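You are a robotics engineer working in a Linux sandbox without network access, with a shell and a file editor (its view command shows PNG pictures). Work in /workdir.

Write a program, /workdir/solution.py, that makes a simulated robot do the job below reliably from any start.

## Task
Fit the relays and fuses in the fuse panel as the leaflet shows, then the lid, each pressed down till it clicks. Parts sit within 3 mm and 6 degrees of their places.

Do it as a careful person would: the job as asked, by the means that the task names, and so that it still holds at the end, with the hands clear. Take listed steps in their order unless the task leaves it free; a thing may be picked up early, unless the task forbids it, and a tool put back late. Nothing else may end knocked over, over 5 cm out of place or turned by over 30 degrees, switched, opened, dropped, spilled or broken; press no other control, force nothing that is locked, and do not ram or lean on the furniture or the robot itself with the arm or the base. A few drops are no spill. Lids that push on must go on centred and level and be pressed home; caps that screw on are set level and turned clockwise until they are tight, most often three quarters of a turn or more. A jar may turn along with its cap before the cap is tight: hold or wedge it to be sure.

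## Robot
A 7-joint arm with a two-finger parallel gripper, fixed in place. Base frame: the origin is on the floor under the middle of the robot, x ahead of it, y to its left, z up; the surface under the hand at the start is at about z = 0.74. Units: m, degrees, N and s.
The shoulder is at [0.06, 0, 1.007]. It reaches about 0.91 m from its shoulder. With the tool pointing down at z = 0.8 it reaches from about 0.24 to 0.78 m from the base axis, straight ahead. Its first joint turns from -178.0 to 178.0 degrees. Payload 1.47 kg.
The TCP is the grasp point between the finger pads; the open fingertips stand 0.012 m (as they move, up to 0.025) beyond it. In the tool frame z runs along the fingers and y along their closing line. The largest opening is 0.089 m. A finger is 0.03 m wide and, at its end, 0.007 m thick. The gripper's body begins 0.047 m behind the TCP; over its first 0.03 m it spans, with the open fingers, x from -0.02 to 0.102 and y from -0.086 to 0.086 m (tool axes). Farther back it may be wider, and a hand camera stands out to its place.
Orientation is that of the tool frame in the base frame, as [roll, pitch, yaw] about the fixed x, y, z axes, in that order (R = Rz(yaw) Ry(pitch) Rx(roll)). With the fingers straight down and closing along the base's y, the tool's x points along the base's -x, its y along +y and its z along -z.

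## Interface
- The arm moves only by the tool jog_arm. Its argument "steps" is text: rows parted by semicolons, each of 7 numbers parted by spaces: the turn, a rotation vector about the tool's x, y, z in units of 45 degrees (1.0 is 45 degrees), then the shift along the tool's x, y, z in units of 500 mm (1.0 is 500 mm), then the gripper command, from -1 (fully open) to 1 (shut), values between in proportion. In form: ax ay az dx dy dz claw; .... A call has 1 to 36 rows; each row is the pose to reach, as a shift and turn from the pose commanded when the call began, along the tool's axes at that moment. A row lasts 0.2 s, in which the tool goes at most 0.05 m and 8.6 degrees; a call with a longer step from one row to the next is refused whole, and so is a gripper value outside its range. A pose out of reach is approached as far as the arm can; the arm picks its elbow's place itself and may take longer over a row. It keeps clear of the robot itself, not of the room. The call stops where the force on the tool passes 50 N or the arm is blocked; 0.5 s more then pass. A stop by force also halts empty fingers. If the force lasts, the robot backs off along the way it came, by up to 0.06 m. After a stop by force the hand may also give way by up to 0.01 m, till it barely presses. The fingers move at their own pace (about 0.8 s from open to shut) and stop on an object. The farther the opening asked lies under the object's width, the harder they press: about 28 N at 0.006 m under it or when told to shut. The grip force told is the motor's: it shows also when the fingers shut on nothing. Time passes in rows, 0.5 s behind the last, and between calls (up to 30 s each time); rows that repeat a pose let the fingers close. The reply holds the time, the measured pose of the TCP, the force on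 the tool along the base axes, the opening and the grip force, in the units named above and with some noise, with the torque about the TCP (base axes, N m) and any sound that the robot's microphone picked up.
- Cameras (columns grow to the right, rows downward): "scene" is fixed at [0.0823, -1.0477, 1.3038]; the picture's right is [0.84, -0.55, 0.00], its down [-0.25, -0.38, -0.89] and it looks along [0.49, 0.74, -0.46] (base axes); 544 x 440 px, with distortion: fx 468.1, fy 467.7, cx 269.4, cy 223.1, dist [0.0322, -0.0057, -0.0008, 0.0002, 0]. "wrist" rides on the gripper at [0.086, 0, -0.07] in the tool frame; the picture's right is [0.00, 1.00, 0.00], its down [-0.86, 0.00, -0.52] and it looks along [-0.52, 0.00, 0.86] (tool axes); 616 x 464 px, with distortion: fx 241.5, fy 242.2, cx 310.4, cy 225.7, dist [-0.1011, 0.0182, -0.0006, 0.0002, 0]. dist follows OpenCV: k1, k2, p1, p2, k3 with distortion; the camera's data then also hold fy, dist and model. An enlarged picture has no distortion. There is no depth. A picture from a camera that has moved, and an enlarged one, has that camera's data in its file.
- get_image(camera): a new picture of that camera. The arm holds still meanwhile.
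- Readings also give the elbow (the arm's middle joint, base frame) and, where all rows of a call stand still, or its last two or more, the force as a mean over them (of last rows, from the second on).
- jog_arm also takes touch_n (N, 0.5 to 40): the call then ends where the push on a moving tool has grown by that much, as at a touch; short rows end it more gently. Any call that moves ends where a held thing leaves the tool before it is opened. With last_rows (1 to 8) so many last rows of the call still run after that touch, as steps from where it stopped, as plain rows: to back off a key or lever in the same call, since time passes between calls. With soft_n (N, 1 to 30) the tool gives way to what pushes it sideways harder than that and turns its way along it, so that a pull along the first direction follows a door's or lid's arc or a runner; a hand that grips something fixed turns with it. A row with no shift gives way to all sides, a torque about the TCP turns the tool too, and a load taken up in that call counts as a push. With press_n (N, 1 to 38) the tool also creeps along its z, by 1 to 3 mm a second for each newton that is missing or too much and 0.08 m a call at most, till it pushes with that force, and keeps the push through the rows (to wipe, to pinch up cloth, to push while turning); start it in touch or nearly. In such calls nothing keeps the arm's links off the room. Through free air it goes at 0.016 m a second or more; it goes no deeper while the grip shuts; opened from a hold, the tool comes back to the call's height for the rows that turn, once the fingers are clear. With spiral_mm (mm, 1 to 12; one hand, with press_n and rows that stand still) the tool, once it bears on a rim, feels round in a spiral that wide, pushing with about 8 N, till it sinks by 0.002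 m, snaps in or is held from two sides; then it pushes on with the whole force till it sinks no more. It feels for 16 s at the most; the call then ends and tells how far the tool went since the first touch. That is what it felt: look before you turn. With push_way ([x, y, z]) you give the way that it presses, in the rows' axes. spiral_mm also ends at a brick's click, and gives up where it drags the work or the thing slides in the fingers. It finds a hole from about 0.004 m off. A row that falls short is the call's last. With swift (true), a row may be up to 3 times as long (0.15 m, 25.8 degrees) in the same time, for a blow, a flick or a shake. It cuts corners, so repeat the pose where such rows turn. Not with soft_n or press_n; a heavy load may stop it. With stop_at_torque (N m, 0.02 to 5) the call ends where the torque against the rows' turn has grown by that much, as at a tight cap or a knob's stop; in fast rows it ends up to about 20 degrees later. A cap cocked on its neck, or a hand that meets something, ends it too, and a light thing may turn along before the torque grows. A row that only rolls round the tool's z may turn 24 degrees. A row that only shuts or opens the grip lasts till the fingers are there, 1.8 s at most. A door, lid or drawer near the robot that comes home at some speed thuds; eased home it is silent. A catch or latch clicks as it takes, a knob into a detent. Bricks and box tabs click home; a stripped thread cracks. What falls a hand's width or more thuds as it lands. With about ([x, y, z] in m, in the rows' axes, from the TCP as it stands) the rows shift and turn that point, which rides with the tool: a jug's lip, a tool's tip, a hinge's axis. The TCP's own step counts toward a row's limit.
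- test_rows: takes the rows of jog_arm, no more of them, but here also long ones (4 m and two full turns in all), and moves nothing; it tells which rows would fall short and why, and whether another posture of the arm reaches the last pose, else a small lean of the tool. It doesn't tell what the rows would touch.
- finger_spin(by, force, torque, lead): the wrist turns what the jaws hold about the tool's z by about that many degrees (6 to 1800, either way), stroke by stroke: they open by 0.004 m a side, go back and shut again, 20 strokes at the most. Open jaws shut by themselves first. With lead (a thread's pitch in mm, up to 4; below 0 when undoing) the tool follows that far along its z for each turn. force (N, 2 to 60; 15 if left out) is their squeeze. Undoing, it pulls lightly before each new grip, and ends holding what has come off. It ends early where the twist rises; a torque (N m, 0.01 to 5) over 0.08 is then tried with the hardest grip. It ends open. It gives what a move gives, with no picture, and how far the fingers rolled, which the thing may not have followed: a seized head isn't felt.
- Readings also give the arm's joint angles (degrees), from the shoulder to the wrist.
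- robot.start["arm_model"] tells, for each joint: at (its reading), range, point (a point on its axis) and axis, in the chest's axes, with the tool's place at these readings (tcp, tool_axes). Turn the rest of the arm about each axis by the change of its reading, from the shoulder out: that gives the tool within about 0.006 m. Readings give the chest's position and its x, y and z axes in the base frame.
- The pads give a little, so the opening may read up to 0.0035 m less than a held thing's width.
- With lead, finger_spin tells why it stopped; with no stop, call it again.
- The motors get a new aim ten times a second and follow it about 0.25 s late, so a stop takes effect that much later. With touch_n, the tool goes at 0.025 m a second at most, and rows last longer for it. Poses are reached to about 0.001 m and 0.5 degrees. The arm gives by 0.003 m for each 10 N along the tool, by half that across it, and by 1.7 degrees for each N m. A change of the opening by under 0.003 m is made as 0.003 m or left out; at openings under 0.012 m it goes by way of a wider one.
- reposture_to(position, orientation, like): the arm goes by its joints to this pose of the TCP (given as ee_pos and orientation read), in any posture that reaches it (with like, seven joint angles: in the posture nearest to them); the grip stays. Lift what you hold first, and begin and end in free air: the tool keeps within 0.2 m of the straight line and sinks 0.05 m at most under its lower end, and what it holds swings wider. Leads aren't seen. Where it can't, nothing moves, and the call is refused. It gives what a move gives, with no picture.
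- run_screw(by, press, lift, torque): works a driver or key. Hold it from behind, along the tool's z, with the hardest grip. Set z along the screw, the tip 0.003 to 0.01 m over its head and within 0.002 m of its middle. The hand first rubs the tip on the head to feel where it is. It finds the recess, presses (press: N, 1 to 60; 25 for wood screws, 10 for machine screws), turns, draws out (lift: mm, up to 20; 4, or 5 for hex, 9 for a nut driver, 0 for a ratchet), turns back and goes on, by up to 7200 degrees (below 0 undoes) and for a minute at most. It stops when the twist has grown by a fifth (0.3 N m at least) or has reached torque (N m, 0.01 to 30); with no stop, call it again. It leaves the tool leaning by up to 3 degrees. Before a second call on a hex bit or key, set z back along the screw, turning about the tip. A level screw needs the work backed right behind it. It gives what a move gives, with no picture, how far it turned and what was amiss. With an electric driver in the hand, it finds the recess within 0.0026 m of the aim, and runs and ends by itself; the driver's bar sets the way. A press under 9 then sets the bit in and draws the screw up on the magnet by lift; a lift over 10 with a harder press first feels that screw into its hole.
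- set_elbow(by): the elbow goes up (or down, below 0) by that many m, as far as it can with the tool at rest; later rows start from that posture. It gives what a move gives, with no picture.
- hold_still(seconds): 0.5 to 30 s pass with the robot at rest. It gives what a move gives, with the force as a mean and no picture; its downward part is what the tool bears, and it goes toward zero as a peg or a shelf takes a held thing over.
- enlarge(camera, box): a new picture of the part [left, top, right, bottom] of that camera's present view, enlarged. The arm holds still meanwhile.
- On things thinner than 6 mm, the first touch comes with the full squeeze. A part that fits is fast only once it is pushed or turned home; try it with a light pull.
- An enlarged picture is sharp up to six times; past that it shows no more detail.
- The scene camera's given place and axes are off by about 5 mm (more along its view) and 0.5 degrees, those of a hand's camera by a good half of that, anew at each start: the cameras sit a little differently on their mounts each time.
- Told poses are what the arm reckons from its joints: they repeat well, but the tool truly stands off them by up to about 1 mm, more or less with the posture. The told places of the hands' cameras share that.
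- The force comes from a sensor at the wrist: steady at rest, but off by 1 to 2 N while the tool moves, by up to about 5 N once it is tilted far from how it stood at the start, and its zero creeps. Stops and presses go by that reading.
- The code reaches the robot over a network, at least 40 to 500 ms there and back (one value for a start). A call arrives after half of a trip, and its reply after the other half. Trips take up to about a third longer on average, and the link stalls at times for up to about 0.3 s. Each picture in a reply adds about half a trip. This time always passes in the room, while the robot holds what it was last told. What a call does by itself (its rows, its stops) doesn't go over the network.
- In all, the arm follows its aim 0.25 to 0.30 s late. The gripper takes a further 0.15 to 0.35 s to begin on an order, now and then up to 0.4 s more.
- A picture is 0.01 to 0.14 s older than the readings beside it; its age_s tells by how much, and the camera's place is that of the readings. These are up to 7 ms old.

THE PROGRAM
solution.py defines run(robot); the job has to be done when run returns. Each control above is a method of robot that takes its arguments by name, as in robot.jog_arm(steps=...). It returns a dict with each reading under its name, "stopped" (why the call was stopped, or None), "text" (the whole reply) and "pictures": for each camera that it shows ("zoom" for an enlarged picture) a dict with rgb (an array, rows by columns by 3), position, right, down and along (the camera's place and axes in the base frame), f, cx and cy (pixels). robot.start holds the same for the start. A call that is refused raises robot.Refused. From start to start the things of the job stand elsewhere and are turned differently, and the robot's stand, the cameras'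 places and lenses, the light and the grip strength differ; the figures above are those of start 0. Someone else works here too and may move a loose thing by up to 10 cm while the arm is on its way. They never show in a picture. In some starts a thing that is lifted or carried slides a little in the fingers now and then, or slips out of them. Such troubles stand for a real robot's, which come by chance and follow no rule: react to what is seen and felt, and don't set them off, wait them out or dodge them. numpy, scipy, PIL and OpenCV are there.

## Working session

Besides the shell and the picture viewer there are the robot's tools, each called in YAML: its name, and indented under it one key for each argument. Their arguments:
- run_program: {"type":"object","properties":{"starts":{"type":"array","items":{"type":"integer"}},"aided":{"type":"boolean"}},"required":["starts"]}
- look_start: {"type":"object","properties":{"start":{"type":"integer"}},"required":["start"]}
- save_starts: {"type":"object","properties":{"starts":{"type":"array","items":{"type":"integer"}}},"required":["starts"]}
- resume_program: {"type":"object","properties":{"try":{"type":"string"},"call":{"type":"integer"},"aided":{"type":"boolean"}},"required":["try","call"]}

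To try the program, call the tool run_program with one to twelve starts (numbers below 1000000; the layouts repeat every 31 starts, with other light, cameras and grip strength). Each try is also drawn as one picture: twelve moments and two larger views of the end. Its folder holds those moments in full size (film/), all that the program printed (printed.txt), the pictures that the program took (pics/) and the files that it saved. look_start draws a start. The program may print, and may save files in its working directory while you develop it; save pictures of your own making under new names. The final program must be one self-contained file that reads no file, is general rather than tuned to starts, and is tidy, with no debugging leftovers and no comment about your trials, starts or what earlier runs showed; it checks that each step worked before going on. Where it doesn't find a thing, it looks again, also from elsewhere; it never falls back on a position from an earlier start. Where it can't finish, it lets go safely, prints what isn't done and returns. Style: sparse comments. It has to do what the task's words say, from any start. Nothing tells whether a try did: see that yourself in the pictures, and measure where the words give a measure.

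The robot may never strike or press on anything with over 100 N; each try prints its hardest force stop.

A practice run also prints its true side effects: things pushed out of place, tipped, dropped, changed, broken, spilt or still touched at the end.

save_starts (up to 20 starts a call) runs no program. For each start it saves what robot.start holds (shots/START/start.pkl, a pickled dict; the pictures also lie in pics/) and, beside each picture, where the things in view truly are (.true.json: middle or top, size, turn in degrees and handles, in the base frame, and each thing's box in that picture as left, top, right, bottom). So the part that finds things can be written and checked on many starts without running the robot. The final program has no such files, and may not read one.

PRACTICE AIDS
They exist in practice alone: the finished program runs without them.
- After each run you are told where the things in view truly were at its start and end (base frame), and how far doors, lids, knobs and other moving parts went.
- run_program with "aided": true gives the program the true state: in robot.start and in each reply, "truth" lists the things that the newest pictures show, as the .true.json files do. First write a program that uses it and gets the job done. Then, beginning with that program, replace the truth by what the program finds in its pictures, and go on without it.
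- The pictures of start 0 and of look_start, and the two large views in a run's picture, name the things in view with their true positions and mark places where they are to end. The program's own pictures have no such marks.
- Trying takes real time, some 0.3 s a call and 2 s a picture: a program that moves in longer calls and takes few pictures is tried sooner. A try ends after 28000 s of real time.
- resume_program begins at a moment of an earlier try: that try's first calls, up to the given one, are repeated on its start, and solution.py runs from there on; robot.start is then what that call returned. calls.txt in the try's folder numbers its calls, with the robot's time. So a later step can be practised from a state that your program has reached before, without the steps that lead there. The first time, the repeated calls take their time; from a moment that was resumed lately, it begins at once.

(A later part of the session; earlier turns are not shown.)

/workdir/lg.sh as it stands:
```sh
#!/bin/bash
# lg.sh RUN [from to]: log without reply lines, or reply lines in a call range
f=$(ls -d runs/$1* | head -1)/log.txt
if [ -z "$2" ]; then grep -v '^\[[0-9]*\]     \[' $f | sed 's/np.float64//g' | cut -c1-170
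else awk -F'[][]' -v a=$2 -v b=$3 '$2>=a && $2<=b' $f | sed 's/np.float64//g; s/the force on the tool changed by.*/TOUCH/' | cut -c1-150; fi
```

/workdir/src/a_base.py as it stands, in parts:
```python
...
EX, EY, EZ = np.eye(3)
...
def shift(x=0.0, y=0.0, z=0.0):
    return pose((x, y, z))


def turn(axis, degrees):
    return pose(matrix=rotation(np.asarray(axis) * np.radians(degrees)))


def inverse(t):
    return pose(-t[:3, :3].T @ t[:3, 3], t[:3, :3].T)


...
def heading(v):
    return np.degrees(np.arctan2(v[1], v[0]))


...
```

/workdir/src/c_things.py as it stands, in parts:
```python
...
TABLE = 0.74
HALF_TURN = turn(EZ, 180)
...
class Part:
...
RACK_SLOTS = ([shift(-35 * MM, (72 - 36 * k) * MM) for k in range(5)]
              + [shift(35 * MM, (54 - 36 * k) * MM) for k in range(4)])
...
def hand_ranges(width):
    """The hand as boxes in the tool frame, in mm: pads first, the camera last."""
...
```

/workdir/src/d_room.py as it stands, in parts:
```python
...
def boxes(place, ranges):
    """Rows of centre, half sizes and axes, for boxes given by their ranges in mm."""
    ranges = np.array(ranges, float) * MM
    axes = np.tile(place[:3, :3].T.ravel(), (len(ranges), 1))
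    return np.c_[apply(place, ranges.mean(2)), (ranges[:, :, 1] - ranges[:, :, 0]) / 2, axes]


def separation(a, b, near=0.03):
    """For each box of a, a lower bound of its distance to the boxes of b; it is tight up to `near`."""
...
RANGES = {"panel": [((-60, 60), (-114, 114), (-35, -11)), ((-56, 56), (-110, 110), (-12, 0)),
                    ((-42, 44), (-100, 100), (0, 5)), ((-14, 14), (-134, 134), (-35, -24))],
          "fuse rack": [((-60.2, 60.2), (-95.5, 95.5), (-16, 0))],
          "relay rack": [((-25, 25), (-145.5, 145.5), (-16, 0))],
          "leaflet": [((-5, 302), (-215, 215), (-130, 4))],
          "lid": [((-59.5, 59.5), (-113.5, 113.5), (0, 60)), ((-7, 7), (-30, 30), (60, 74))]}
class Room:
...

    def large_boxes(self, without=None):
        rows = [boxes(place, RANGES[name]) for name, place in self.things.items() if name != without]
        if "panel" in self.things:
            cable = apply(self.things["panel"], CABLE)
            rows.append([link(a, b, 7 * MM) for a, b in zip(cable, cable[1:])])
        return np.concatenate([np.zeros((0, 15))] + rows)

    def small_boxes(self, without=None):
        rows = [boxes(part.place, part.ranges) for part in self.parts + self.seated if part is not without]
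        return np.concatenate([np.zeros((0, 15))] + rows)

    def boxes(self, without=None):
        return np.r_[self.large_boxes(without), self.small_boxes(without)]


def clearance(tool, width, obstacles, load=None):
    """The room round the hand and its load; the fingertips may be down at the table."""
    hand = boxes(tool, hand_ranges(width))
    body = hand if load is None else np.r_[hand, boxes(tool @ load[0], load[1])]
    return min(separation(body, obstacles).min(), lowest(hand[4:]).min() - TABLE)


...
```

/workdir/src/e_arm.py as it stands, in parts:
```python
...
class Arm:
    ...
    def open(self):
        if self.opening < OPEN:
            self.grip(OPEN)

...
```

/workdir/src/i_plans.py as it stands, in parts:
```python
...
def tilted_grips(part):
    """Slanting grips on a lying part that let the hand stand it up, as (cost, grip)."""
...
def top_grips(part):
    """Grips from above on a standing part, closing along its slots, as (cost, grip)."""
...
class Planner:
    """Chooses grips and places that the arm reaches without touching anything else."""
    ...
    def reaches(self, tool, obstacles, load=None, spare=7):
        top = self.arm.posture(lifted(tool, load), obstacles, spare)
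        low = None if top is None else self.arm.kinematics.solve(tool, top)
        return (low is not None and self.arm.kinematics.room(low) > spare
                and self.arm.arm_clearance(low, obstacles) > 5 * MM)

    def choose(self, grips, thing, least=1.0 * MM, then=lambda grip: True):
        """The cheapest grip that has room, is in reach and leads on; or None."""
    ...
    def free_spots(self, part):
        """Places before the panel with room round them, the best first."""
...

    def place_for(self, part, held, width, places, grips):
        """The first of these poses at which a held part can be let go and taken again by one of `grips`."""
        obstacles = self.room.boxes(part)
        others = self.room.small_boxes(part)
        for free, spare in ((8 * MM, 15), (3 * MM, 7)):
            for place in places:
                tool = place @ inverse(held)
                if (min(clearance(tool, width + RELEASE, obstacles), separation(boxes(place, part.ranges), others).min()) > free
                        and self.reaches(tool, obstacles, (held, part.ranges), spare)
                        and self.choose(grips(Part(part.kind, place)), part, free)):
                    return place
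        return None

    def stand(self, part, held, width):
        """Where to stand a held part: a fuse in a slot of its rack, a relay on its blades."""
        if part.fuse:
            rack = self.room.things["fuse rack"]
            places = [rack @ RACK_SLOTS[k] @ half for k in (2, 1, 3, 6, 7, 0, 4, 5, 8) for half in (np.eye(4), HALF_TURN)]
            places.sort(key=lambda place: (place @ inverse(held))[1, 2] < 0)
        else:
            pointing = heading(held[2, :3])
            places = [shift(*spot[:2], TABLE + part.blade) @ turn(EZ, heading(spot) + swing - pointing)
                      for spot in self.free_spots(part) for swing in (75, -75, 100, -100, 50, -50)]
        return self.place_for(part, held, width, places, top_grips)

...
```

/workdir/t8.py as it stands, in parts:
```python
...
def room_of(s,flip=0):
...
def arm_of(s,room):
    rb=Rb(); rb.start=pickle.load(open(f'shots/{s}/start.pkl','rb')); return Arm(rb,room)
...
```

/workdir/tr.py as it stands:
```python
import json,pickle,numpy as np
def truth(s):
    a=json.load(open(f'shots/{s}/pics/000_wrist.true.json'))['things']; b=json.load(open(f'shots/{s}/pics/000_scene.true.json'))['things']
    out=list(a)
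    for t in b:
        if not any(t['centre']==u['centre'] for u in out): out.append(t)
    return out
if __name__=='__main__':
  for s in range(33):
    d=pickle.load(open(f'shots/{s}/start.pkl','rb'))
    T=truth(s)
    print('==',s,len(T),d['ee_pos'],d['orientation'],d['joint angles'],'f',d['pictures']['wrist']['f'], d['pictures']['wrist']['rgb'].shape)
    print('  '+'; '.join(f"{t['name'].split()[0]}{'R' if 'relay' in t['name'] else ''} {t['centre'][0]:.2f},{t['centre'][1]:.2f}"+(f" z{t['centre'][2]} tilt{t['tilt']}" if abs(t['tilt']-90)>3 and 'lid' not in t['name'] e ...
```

```bash
cd /workdir && cat > t9.py <<'E'
from t8 import *
room=room_of(0); arm=arm_of(0,room); pl=Planner(arm,room)
p=[p for p in room.parts if p.fuse][0]
for p in room.parts[:4]:
  g=tilted_grips(p)[0][1]; held=inverse(g.tool)@p.place; obs=room.boxes(p)
  print(p.kind,p.middle,'clear',[clearance(g.tool,w,obs) *1e3 for w in (g.opening,g.span)],pl.reaches(g.tool,obs),g.depth)
rack=room.things['fuse rack']
for k in range(9):
  for half in (np.eye(4),HALF_TURN):
    place=rack@RACK_SLOTS[k]@half; tool=place@inverse(held)
    print(k,tool[:3,2],separation(boxes(tool,hand_ranges(.037)),obs)*1e3,pl.reaches(tool,obs,(held,p.ranges),7),bool(pl.choose(top_grips(Part(p.kind,place)),p,.003)))
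E
python3 t9.py
```

```text
blue [ 0.72 -0.11  0.74] clear [np.float64(11.674841210686376), np.float64(11.204773110867983)] True 0.74
yellow [ 0.5  -0.21  0.74] clear [np.float64(9.678670416054484), np.float64(16.49514559831229)] True 0.74
orange [0.74 0.01 0.74] clear [np.float64(3.101573903443174), np.float64(3.101573903443174)] True 0.74
green [0.7  0.08 0.74] clear [np.float64(3.101573903443174), np.float64(3.101573903443174)] True 0.74
0 [ 0.   -0.92 -0.39] [-0.   -0.    8.24  8.24 24.64 24.64 39.64 51.29 45.71 69.87 68.2  57.57] False True
0 [ 0.    0.92 -0.39] [ -0.    -0.     8.24   8.24  13.27  13.27  19.13  12.64  18.28   0.26  83.08 111.19] True True
1 [ 0.   -0.92 -0.39] [-0.   -0.    8.24  8.24 13.27 13.27 19.13 18.16 56.16 34.87 40.53 34.95] True True
1 [ 0.    0.92 -0.39] [ -0.    -0.     8.24   8.24  13.27  13.27  19.13  12.64  18.28   0.26  77.24 111.19] True True
2 [ 0.   -0.92 -0.39] [ -0.    -0.     8.24   8.24  13.27  13.27  19.13  12.64  23.02  24.02  83.08 111.19] True True
2 [ 0.    0.92 -0.39] [-0.   -0.    8.24  8.24 13.27 13.27 19.13 12.64 17.34 -0.   46.8  88.09] True True
3 [ 0.   -0.92 -0.39] [ -0.    -0.     8.24   8.24  13.27  13.27  19.13  12.64  18.28   0.26  83.08 111.19] True True
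3 [ 0.    0.92 -0.39] [-0.   -0.    8.24  8.24 13.27 13.27 19.13 15.76  3.27 -0.   40.53 34.95] True True
4 [ 0.   -0.92 -0.39] [ -0.    -0.     8.24   8.24  13.27  13.27  19.13  12.64  18.28   0.26  83.08 111.19] True True
4 [ 0.    0.92 -0.39] [-0.   -0.    8.24  8.24 21.55 21.55 11.2  -0.   -0.   -0.   59.08 32.32] True True
5 [ 0.   -0.92 -0.39] [-0.   -0.    8.24  8.24 13.27 13.27 23.08 34.73 47.88 52.33 54.04 45.75] False True
5 [ 0.    0.92 -0.39] [ -0.    -0.     8.24   8.24  13.27  13.27  19.13  12.64  18.28   0.26  83.08 110.6 ] True True
6 [ 0.   -0.92 -0.39] [ -0.    -0.     8.24   8.24  13.27  13.27  19.13  12.64  34.31  40.59  83.08 111.19] False True
6 [ 0.    0.92 -0.39] [-0.   -0.    8.24  8.24 13.27 13.27 19.13 12.64 18.28  7.45 55.66 89.3 ] True True
7 [ 0.   -0.92 -0.39] [ -0.    -0.     8.24   8.24  13.27  13.27  19.13  12.64  18.28   7.45  83.08 111.19] True True
7 [ 0.    0.92 -0.39] [-0.   -0.    8.24  8.24 13.27 13.27 19.13 12.64 10.3  -0.   35.04 67.38] True True
8 [ 0.   -0.92 -0.39] [ -0.    -0.     8.24   8.24  13.27  13.27  19.13  12.64  18.28   0.26  83.08 111.19] True True
8 [ 0.    0.92 -0.39] [-0.   -0.    8.24  8.24 13.27 13.27 18.24  6.93 -0.   -0.   36.34 38.52] True True
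```

```bash
cd /workdir && python3 - <<'E'
import re
s=open('src/d_room.py').read()
s=s.replace('''    def large_boxes(self, without=None):
        rows = [boxes(place, RANGES[name]) for name, place in self.things.items() if name != without]''','''    def large_boxes(self, *without):
        rows = [boxes(place, RANGES[name]) for name, place in self.things.items() if name not in without]''')
s=s.replace('''    def small_boxes(self, without=None):
        rows = [boxes(part.place, part.ranges) for part in self.parts + self.seated if part is not without]''','''    def small_boxes(self, *without):
        rows = [boxes(part.place, part.ranges) for part in self.parts + self.seated if part not in without]''')
s=s.replace('''    def boxes(self, without=None):
        return np.r_[self.large_boxes(without), self.small_boxes(without)]''','''    def boxes(self, *without):
        return np.r_[self.large_boxes(*without), self.small_boxes(*without)]''')
open('src/d_room.py','w').write(s)
s=open('src/i_plans.py').read()
s=s.replace('''    def place_for(self, part, held, width, places, grips):
        """The first of these poses at which a held part can be let go and taken again by one of `grips`."""
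        obstacles = self.room.boxes(part)''','''    def place_for(self, part, held, width, places, grips, support=None):
        """The first of these poses at which a held part can be let go and taken again by one of `grips`."""
        obstacles = self.room.boxes(part, support)''')
s=s.replace('''            places.sort(key=lambda place: (place @ inverse(held))[1, 2] < 0)
        else:
            pointing = heading(held[2, :3])
            places = [shift(*spot[:2], TABLE + part.blade) @ turn(EZ, heading(spot) + swing - pointing)
                      for spot in self.free_spots(part) for swing in (75, -75, 100, -100, 50, -50)]
''','''            places.sort(key=lambda place: (place @ inverse(held))[1, 2] < 0)
            return self.place_for(part, held, width, places, top_grips, "fuse rack")
        pointing = heading(held[2, :3])
        places = [shift(*spot[:2], TABLE + part.blade) @ turn(EZ, heading(spot) + swing - pointing)
                  for spot in self.free_spots(part) for swing in (75, -75, 100, -100, 50, -50)]
''')
open('src/i_plans.py','w').write(s)
E
time python3 t8.py
```

```text
0 0 .....L..L....LL t2.6 max0.9 []
0 1 ..L.LL.......LL t2.7 max0.9 []
1 0 ....LLL.L..L.LL t3.4 max1.0 []
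1 1 LLL.....L..LL.L t3.5 max1.0 []
2 0 ..L....L...L.LL t3.3 max1.0 []
2 1 ...L.L........L t1.6 max0.3 []
3 0 .......LL.L...L t2.3 max1.0 []
3 1 L.LL.L....L...L t2.7 max1.0 []
4 0 ..L...LLL....LL t2.8 max1.0 []
4 1 .L.....LLL.L..L t3.4 max0.9 []
5 0 ....L..L....LLL t3.7 max1.0 []
5 1 ........L...L.L t2.7 max1.0 []
6 0 .L!.L.L.......L t2.7 max1.1 [('orange', [511.0, 322.0])]
6 1 ..!.L..L.....LL t3.3 max1.1 [('orange', [509.0, 334.0])]
7 0 ........L....SL t1.5 max0.3 []
7 1 LL....L....L.SL t2.7 max1.0 []
8 0 LL.LLLL..L.L..L t5.0 max1.2 []
8 1 .L..LL..LLL.L.L t4.6 max1.0 []
9 0 ..L..LLL.L....L t2.5 max0.9 []
9 1 L...LL...L....L t2.2 max0.9 []
10 0 .L..L.L.....L.L t2.6 max0.9 []
10 1 .L..LL.L......L t1.8 max0.3 []
11 0 L......LLL...LL t3.2 max0.9 []
11 1 LL...L.......LL t2.4 max0.8 []
12 0 L.L..LL.L.L..LL t4.2 max1.1 []
12 1 LL...LLL......L t2.8 max1.3 []
13 0 .L.L..LLLL....L t2.8 max1.0 []
13 1 ..LL..LLLLL...L t3.9 max1.0 []
14 0 L......LLL....L t2.5 max0.9 []
14 1 L.L....L.LL...L t3.4 max1.0 []
15 0 ...LLL.L....LLL t3.4 max1.0 []
15 1 ..L.LL.L.LL..LL t5.4 max1.0 []
16 0 .......LLL....L t2.3 max1.0 []
16 1 .....L.L....L.L t2.3 max0.9 []
17 0 .L..L..L..L...L t3.8 max1.4 []
17 1 .!.L.LL.......L t2.9 max1.3 [('yellow', [563.0, 91.0])]
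18 0 !....LLL...L.LL t4.9 max1.4 [('blue', [627.0, 150.0])]
18 1 !.L.LLL.L...L.L t4.7 max1.4 [('blue', [619.0, 140.0])]
19 0 ..L......L....L t2.0 max1.0 []
19 1 .LLL.L...LL.L.L t4.4 max1.0 []
20 0 ..LL.LL.....LLL t3.8 max1.0 []
20 1 L....L..L...LLL t3.5 max1.0 []
21 0 LLLL.L..L.L..LL t3.9 max0.9 []
21 1 LL..L.L.L.....L t1.8 max0.3 []
22 0 L..LLL...L.L..L t3.9 max1.0 []
22 1 ....L......L..L t2.7 max1.0 []
23 0 ......S.......L t0.8 max0.1 []
23 1 LL....S....LL.L t2.9 max0.9 []
24 0 .L..L.L.L...L.L t2.7 max0.9 []
24 1 ....L.LL.L.L.LL t4.2 max1.0 []
25 0 .LL...L.......L t1.8 max0.4 []
25 1 ..L.LLLL......L t2.6 max0.8 []
26 0 L......L..L...L t2.2 max0.9 []
26 1 ..L..L..L..L..L t2.4 max0.9 []
27 0 L..L........L.L t2.2 max1.0 []
27 1 L............LL t1.9 max1.0 []
28 0 L.LL.LL.L....LL t5.5 max3.3 []
28 1 ...L.L..L...LLL t4.1 max1.5 []
29 0 .L...LLL.L....L t3.3 max1.0 []
29 1 .LLL.....L..L.L t3.7 max0.9 []
30 0 .L.LL...LL..L.L t3.4 max0.9 []
30 1 .....L...L..L.L t2.9 max1.0 []
real	1m36.641s
user	3m10.329s
sys	0m0.536s
```

```bash
cd /workdir && cat ex5.py; ./lg.sh 012 0 200 | tail -62 | cut -c1-130
```

```text
M0=twist(np.r_[np.array([2.65,2.72,-1.0])*MM,np.radians([-.2,-.03,-.55])])
def run(robot):
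    robot=counted(robot); room=Room(); a=Arm(robot,room); a.mount=M0
    room.panel=pose((0.5801,-0.1015,0.775))@turn(EZ,-0.257)@shift(.023)
    room.fuse_rack=room.panel@shift(-.020,.270,-.019); room.relay_rack=room.panel@shift(-.074,-.320,-.019)
    c=np.array([.706,-.524,.74]); a.travel(aimed(c+[0,0,.06],.25,-37,35)); v=a.zoom(c+[0,0,.04],.15)
    g=sorted((sweep(v,LID,pose(c)@turn(EZ,y+t),[EX,EY],6) for y in (-114,-24) for t in (-2,0,2)),key=lambda g:-g[0]); trace([int(s) for s,_ in g]); lid=g[0][1]
    f=Fit(lambda x:[(v,LID,lid@slide(x))],[.002,.002,.03,.001]); lid=lid@slide(f.x); trace('lid',show(lid),f.support); keep('lid',v,('LID',lid)); room.lid=lid
    obst=room.boxes(lid); G=None
    for lean in range(0,61,5):
        for k,span in ((90,.014),(-90,.014),(0,.06),(180,.06)):
            g=centred_grip(apply(lid,(0,0,.06)),heading(lid[:3,0])+k,lean,span,span+.02)
            if G is None and a.posture(g.tool,obst) is not None and a.posture(shift(z=.11)@g.tool,obst) is not None: G=g; trace('grip',lean,k)
    a.grip(G.opening); a.travel(shift(z=.005)@G.tool,lid); a.feel((0,0,-.009)); a.rise(.002); a.grip(max(G.span-.008,0)); H=inverse(a.tool)@lid
    v=a.look(); keep('lidgrip',v,('LID',a.tool@H))
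    room.lid=None; a.load=H,LID_RANGES; a.rise(.02,.005); a.pause()
    seat=max((room.panel@turn(EZ,k) for k in (0,180)),key=lambda s:(s@inverse(H))[:3,2]@[1,1,0])
    a.travel(seat@shift(z=.045)@inverse(H)); v=a.look(); keep('lidhover',v,('LID',a.tool@H),('PANEL',room.panel))
    tool=a.tool; f=Fit(lambda x:[(v,LID,tool@H@shift(z=.06)@twist(x)@shift(z=-.06))],[.002,.002,.001,.02,.02,.02]); trace('lidfit',show(twist(f.x)),f.support,f.error*1e3); H=H@shift(z=.06)@twist(f.x)@shift(z=-.06); keep('lidfit',v,('LID',tool@H))
    v=a.zoom((a.tool@H)[:3,3],.12); keep('lidzoom',v,('LID',tool@H))
    a.descend(seat@shift(z=.006)@inverse(H))
    for d in [(0,0),(1,0),(2,0),(3,0),(-1,0),(-2,0),(-3,0),(0,1),(0,2),(0,3),(0,-1),(0,-2),(0,-3),(0,0)]:
        a.settle(seat@shift(d[0]*MM,d[1]*MM,.003)@inverse(H)); a.feel((0,0,-.02),3); trace('probe',d,show(inverse(seat)@a.tool@H)); a.move(shift(z=.003-(inverse(seat)@a.tool@H)[2,3])@a.tool,.005)
[15] travel 18 drift 34.2 [-43.6   5.   34.9 135.7  26.    6.2 -34.4]
[16]     [ 602.9 -100.8  917.9] F [ 0.1 -0.3 -2.1] w 0.0598
[17]     [ 601.9 -100.6  905.7] F [ 0.3 -0.1 -2.2] w 0.0598
[18] lidfit [ 0.08  1.6   0.52 -0.16 -0.68 -0.15] 0.849 [0.06 0.2  0.2  2.75 5.48 1.79]
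[20]     [ 603.5 -102.1  866.3] F [ 0.2  0.  -2. ] w 0.0598
[21]     [ 602.3 -102.3  864. ] F [ 0.2 -0.1 -2.1] w 0.0598
[22]     [ 603.3 -102.2  845.8] F [ 0.5  0.  -2.1] w 0.0598 stopped in row 11: TOUCH
[22] probe (0, 0) [  0.44   0.13 -14.66   0.01   0.02  -0.06]
[23]     [ 601.9 -102.4  863.7] F [ 0.4 -0.1 -2.2] w 0.0598
[24]     [ 604.7 -102.7  863.7] F [ 0.  -0.1 -2.2] w 0.0598
[25]     [ 604.2 -101.9  863.1] F [ 0.2  0.  -2.2] w 0.0598
[26]     [ 603.5 -102.2  845.4] F [-0.3  0.4 -0.5] w 0.0598 stopped in row 11: TOUCH
[26] probe (1, 0) [  0.64   0.13 -15.06   0.01   0.02  -0.06]
[27]     [ 603.3 -102.3  863.4] F [ 0.3  0.  -2.1] w 0.0598
[28]     [ 605.  -102.1  863. ] F [ 0.3 -0.1 -2.3] w 0.0598
[29]     [ 605.  -102.3  856. ] F [ 0.5 -0.1 -2.1] w 0.0598 stopped in row 6: TOUCH
[29] probe (2, 0) [ 2.14  0.04 -4.46  0.01  0.02 -0.06]
[30]     [ 605.3 -102.1  863.5] F [ 0.4  0.1 -2.3] w 0.0598
[31]     [ 605.4 -102.1  863.4] F [ 0.4  0.1 -2.3] w 0.0598
[32]     [ 605.8 -102.2  856.5] F [ 0.5  0.  -2.3] w 0.0598 stopped in row 6: TOUCH
[32] probe (3, 0) [ 2.94  0.14 -3.96  0.01  0.02 -0.06]
[33]     [ 605.9 -102.1  863.3] F [ 0.4 -0.1 -2.3] w 0.0598
[34]     [ 601.5 -102.9  863.2] F [ 0.4 -0.1 -2.2] w 0.0598
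[35]     [ 602.7 -101.9  846. ] F [ 3.   0.2 -2.4] w 0.0598 stopped in row 11: TOUCH
[35] probe (-1, 0) [  0.14   0.43 -14.46   0.01  -0.18  -0.06]
[36]     [ 601.5 -102.7  863.2] F [ 0.4  0.  -2.4] w 0.0598
[37]     [ 601.  -102.1  863.4] F [ 0.4  0.  -2.3] w 0.0598
[38]     [ 602.  -101.7  854.6] F [ 3.1 -0.2 -3.3] w 0.0598 stopped in row 8: TOUCH
[38] probe (-2, 0) [-0.71  0.5  -5.86 -0.07 -0.08 -0.02]
[39]     [ 600.8 -102.2  863.2] F [ 0.3 -0.1 -2.3] w 0.0598
[40]     [ 599.7 -101.9  863.7] F [ 0.3  0.  -2.3] w 0.0598
[41]     [ 601.  -102.2  848.7] F [ 1.3  0.2 -2. ] w 0.0598 stopped in row 11: TOUCH
[41] probe (-3, 0) [ -1.11  -0.37 -11.75  -0.32  -0.48  -0.09]
[42]     [ 599.7 -102.   863. ] F [ 0.2 -0.2 -2.4] w 0.0598
[43]     [ 602.4 -101.6  862.9] F [ 0.4  0.  -2.4] w 0.0598
[44]     [ 602.5 -101.6  845.6] F [ 1.2 -0.2 -0.2] w 0.0598 stopped in row 11: TOUCH
[44] probe (0, 1) [ -0.66   0.73 -14.86   0.01   0.22   0.04]
[45]     [ 602.8 -101.9  863.8] F [ 0.4  0.  -2.3] w 0.0598
[46]     [ 603.  -100.4  863.3] F [ 0.6  0.  -2.3] w 0.0598
[47]     [ 603.  -100.9  847.4] F [ 0.  -2.1 -2.8] w 0.0598 stopped in row 11: TOUCH
[47] probe (0, 2) [ -0.01   1.31 -13.06  -0.07   0.12  -0.02]
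[48]     [602.6 -99.9 863.8] F [ 0.7 -0.1 -2.3] w 0.0598
[49]     [603.5 -99.6 863.3] F [ 0.5 -0.1 -2.3] w 0.0598
[50]     [ 602.9 -100.6  855.9] F [ 0.8 -1.8 -2.1] w 0.0598 stopped in row 6: TOUCH
[50] probe (0, 3) [-0.11  1.36 -4.56 -0.24  0.12  0.07]
[51]     [603.2 -99.6 863.7] F [ 0.6 -0.1 -2.5] w 0.0598
[52]     [ 602.6 -103.4  863.5] F [ 0.5 -0.1 -2.3] w 0.0598
[53]     [ 602.6 -102.3  845.8] F [ 1.   1.9 -2.4] w 0.0598 stopped in row 11: TOUCH
[53] probe (0, -1) [ -0.41   0.03 -14.66   0.01   0.12   0.04]
[54]     [ 602.5 -103.   863.1] F [ 0.8 -0.4 -2.4] w 0.0598
[55]     [ 603.3 -104.4  863.6] F [ 0.6 -0.2 -2.1] w 0.0598
[56]     [ 603.3 -103.3  849.8] F [ 0.4  1.7 -2. ] w 0.0598 stopped in row 10: TOUCH
[56] probe (0, -2) [  0.75  -0.48 -10.65   0.34  -0.18  -0.03]
[57]     [ 603.  -104.5  863.6] F [ 0.5 -0.2 -2.4] w 0.0598
[58]     [ 602.8 -105.1  863.1] F [ 0.5 -0.1 -2.3] w 0.0598
[59]     [ 602.5 -104.4  856. ] F [ 0.3  1.  -1.7] w 0.0598 stopped in row 6: TOUCH
[59] probe (0, -3) [-0.35 -1.58 -4.45  0.34  0.02  0.07]
[60]     [ 603.  -105.4  863.7] F [ 0.5 -0.2 -2.2] w 0.0598
[61]     [ 602.6 -102.3  863.7] F [ 0.5  0.1 -2.2] w 0.0598
[62]     [ 603.6 -102.   845.2] F [ 0.5 -0.1 -0.9] w 0.0598 stopped in row 11: TOUCH
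[62] probe (0, 0) [  0.59   0.08 -15.26  -0.16   0.12   0.03]
[63]     [ 602.8 -102.1  863.2] F [ 0.5 -0.1 -2.3] w 0.0598
```

```bash
cd /workdir && ls src old && grep -n "def boxes" src/d_room.py && ./lg.sh 013 0 200 | tail -32 | cut -c1-120
```

```text
old:
j_hands.py

src:
a_base.py
b_vision.py
c_things.py
d_room.py
e_arm.py
f_finding.py
g_parts.py
h_eyes.py
i_plans.py
8:def boxes(place, ranges):
68:    def boxes(self, *without):
[1]     [ 603.  -102.3  845.2] F [ 0.7 -0.  -0.6] w 0.0745
[2]     [ 602.6 -102.2  885.3] F [ 0.4 -0.1 -0.6] w 0.0745
[3]     [ 602.6 -102.3  885.4] F [ 0.5 -0.1 -0.5] w 0
[4]     [ 603.5 -101.4  875. ] F [ 0.3  0.2 -0.2] w 0
[5]     [ 603.1 -101.2  859.7] F [0.2 0.2 0. ] w 0 stopped in row 10: TOUCH
[6]     [ 603.3 -101.2  859.6] F [-1.   0.6  3.4] w 0
[7]     [ 603.4 -101.3  859.5] F [-2.1  1.8  6.7] w 0
[8]     [ 603.3 -101.2  859.5] F [-2.3  1.6  9.5] w 0
[9]     [ 603.3 -101.2  859.4] F [-3.3  1.3 13.8] w 0
[10]     [ 603.2 -101.2  859.4] F [-2.4  1.7 16.3] w 0
[11]     [ 603.  -101.2  859.3] F [-1.8  1.3 18.9] w 0
[12]     [ 603.1 -101.2  859.3] F [-3.3  1.6 22.3] w 0
[13]     [ 602.9 -101.2  859.3] F [-2.2  2.  24.7] w 0
[14]     [ 602.3 -101.   858.4] F [-2.1  1.8 26.2] w 0 heard: snap
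[14] True
[15]     [ 602.4 -101.   858.4] F [-5.7  2.9 31.7] w 0
[16]     [ 602.3 -101.   858.4] F [-5.8  2.4 34.4] w 0
[17]     [ 602.2 -101.   858.4] F [-5.   2.9 36.7] w 0
[18]     [ 602.2 -101.   858.4] F [-7.   3.4 40.2] w 0
[19]     [ 602.1 -101.   858.4] F [-6.9  3.  42.8] w 0
[19] False
[20]     [595.1 -99.9 888.5] F [ 0.2  0.3 -0.3] w 0
```

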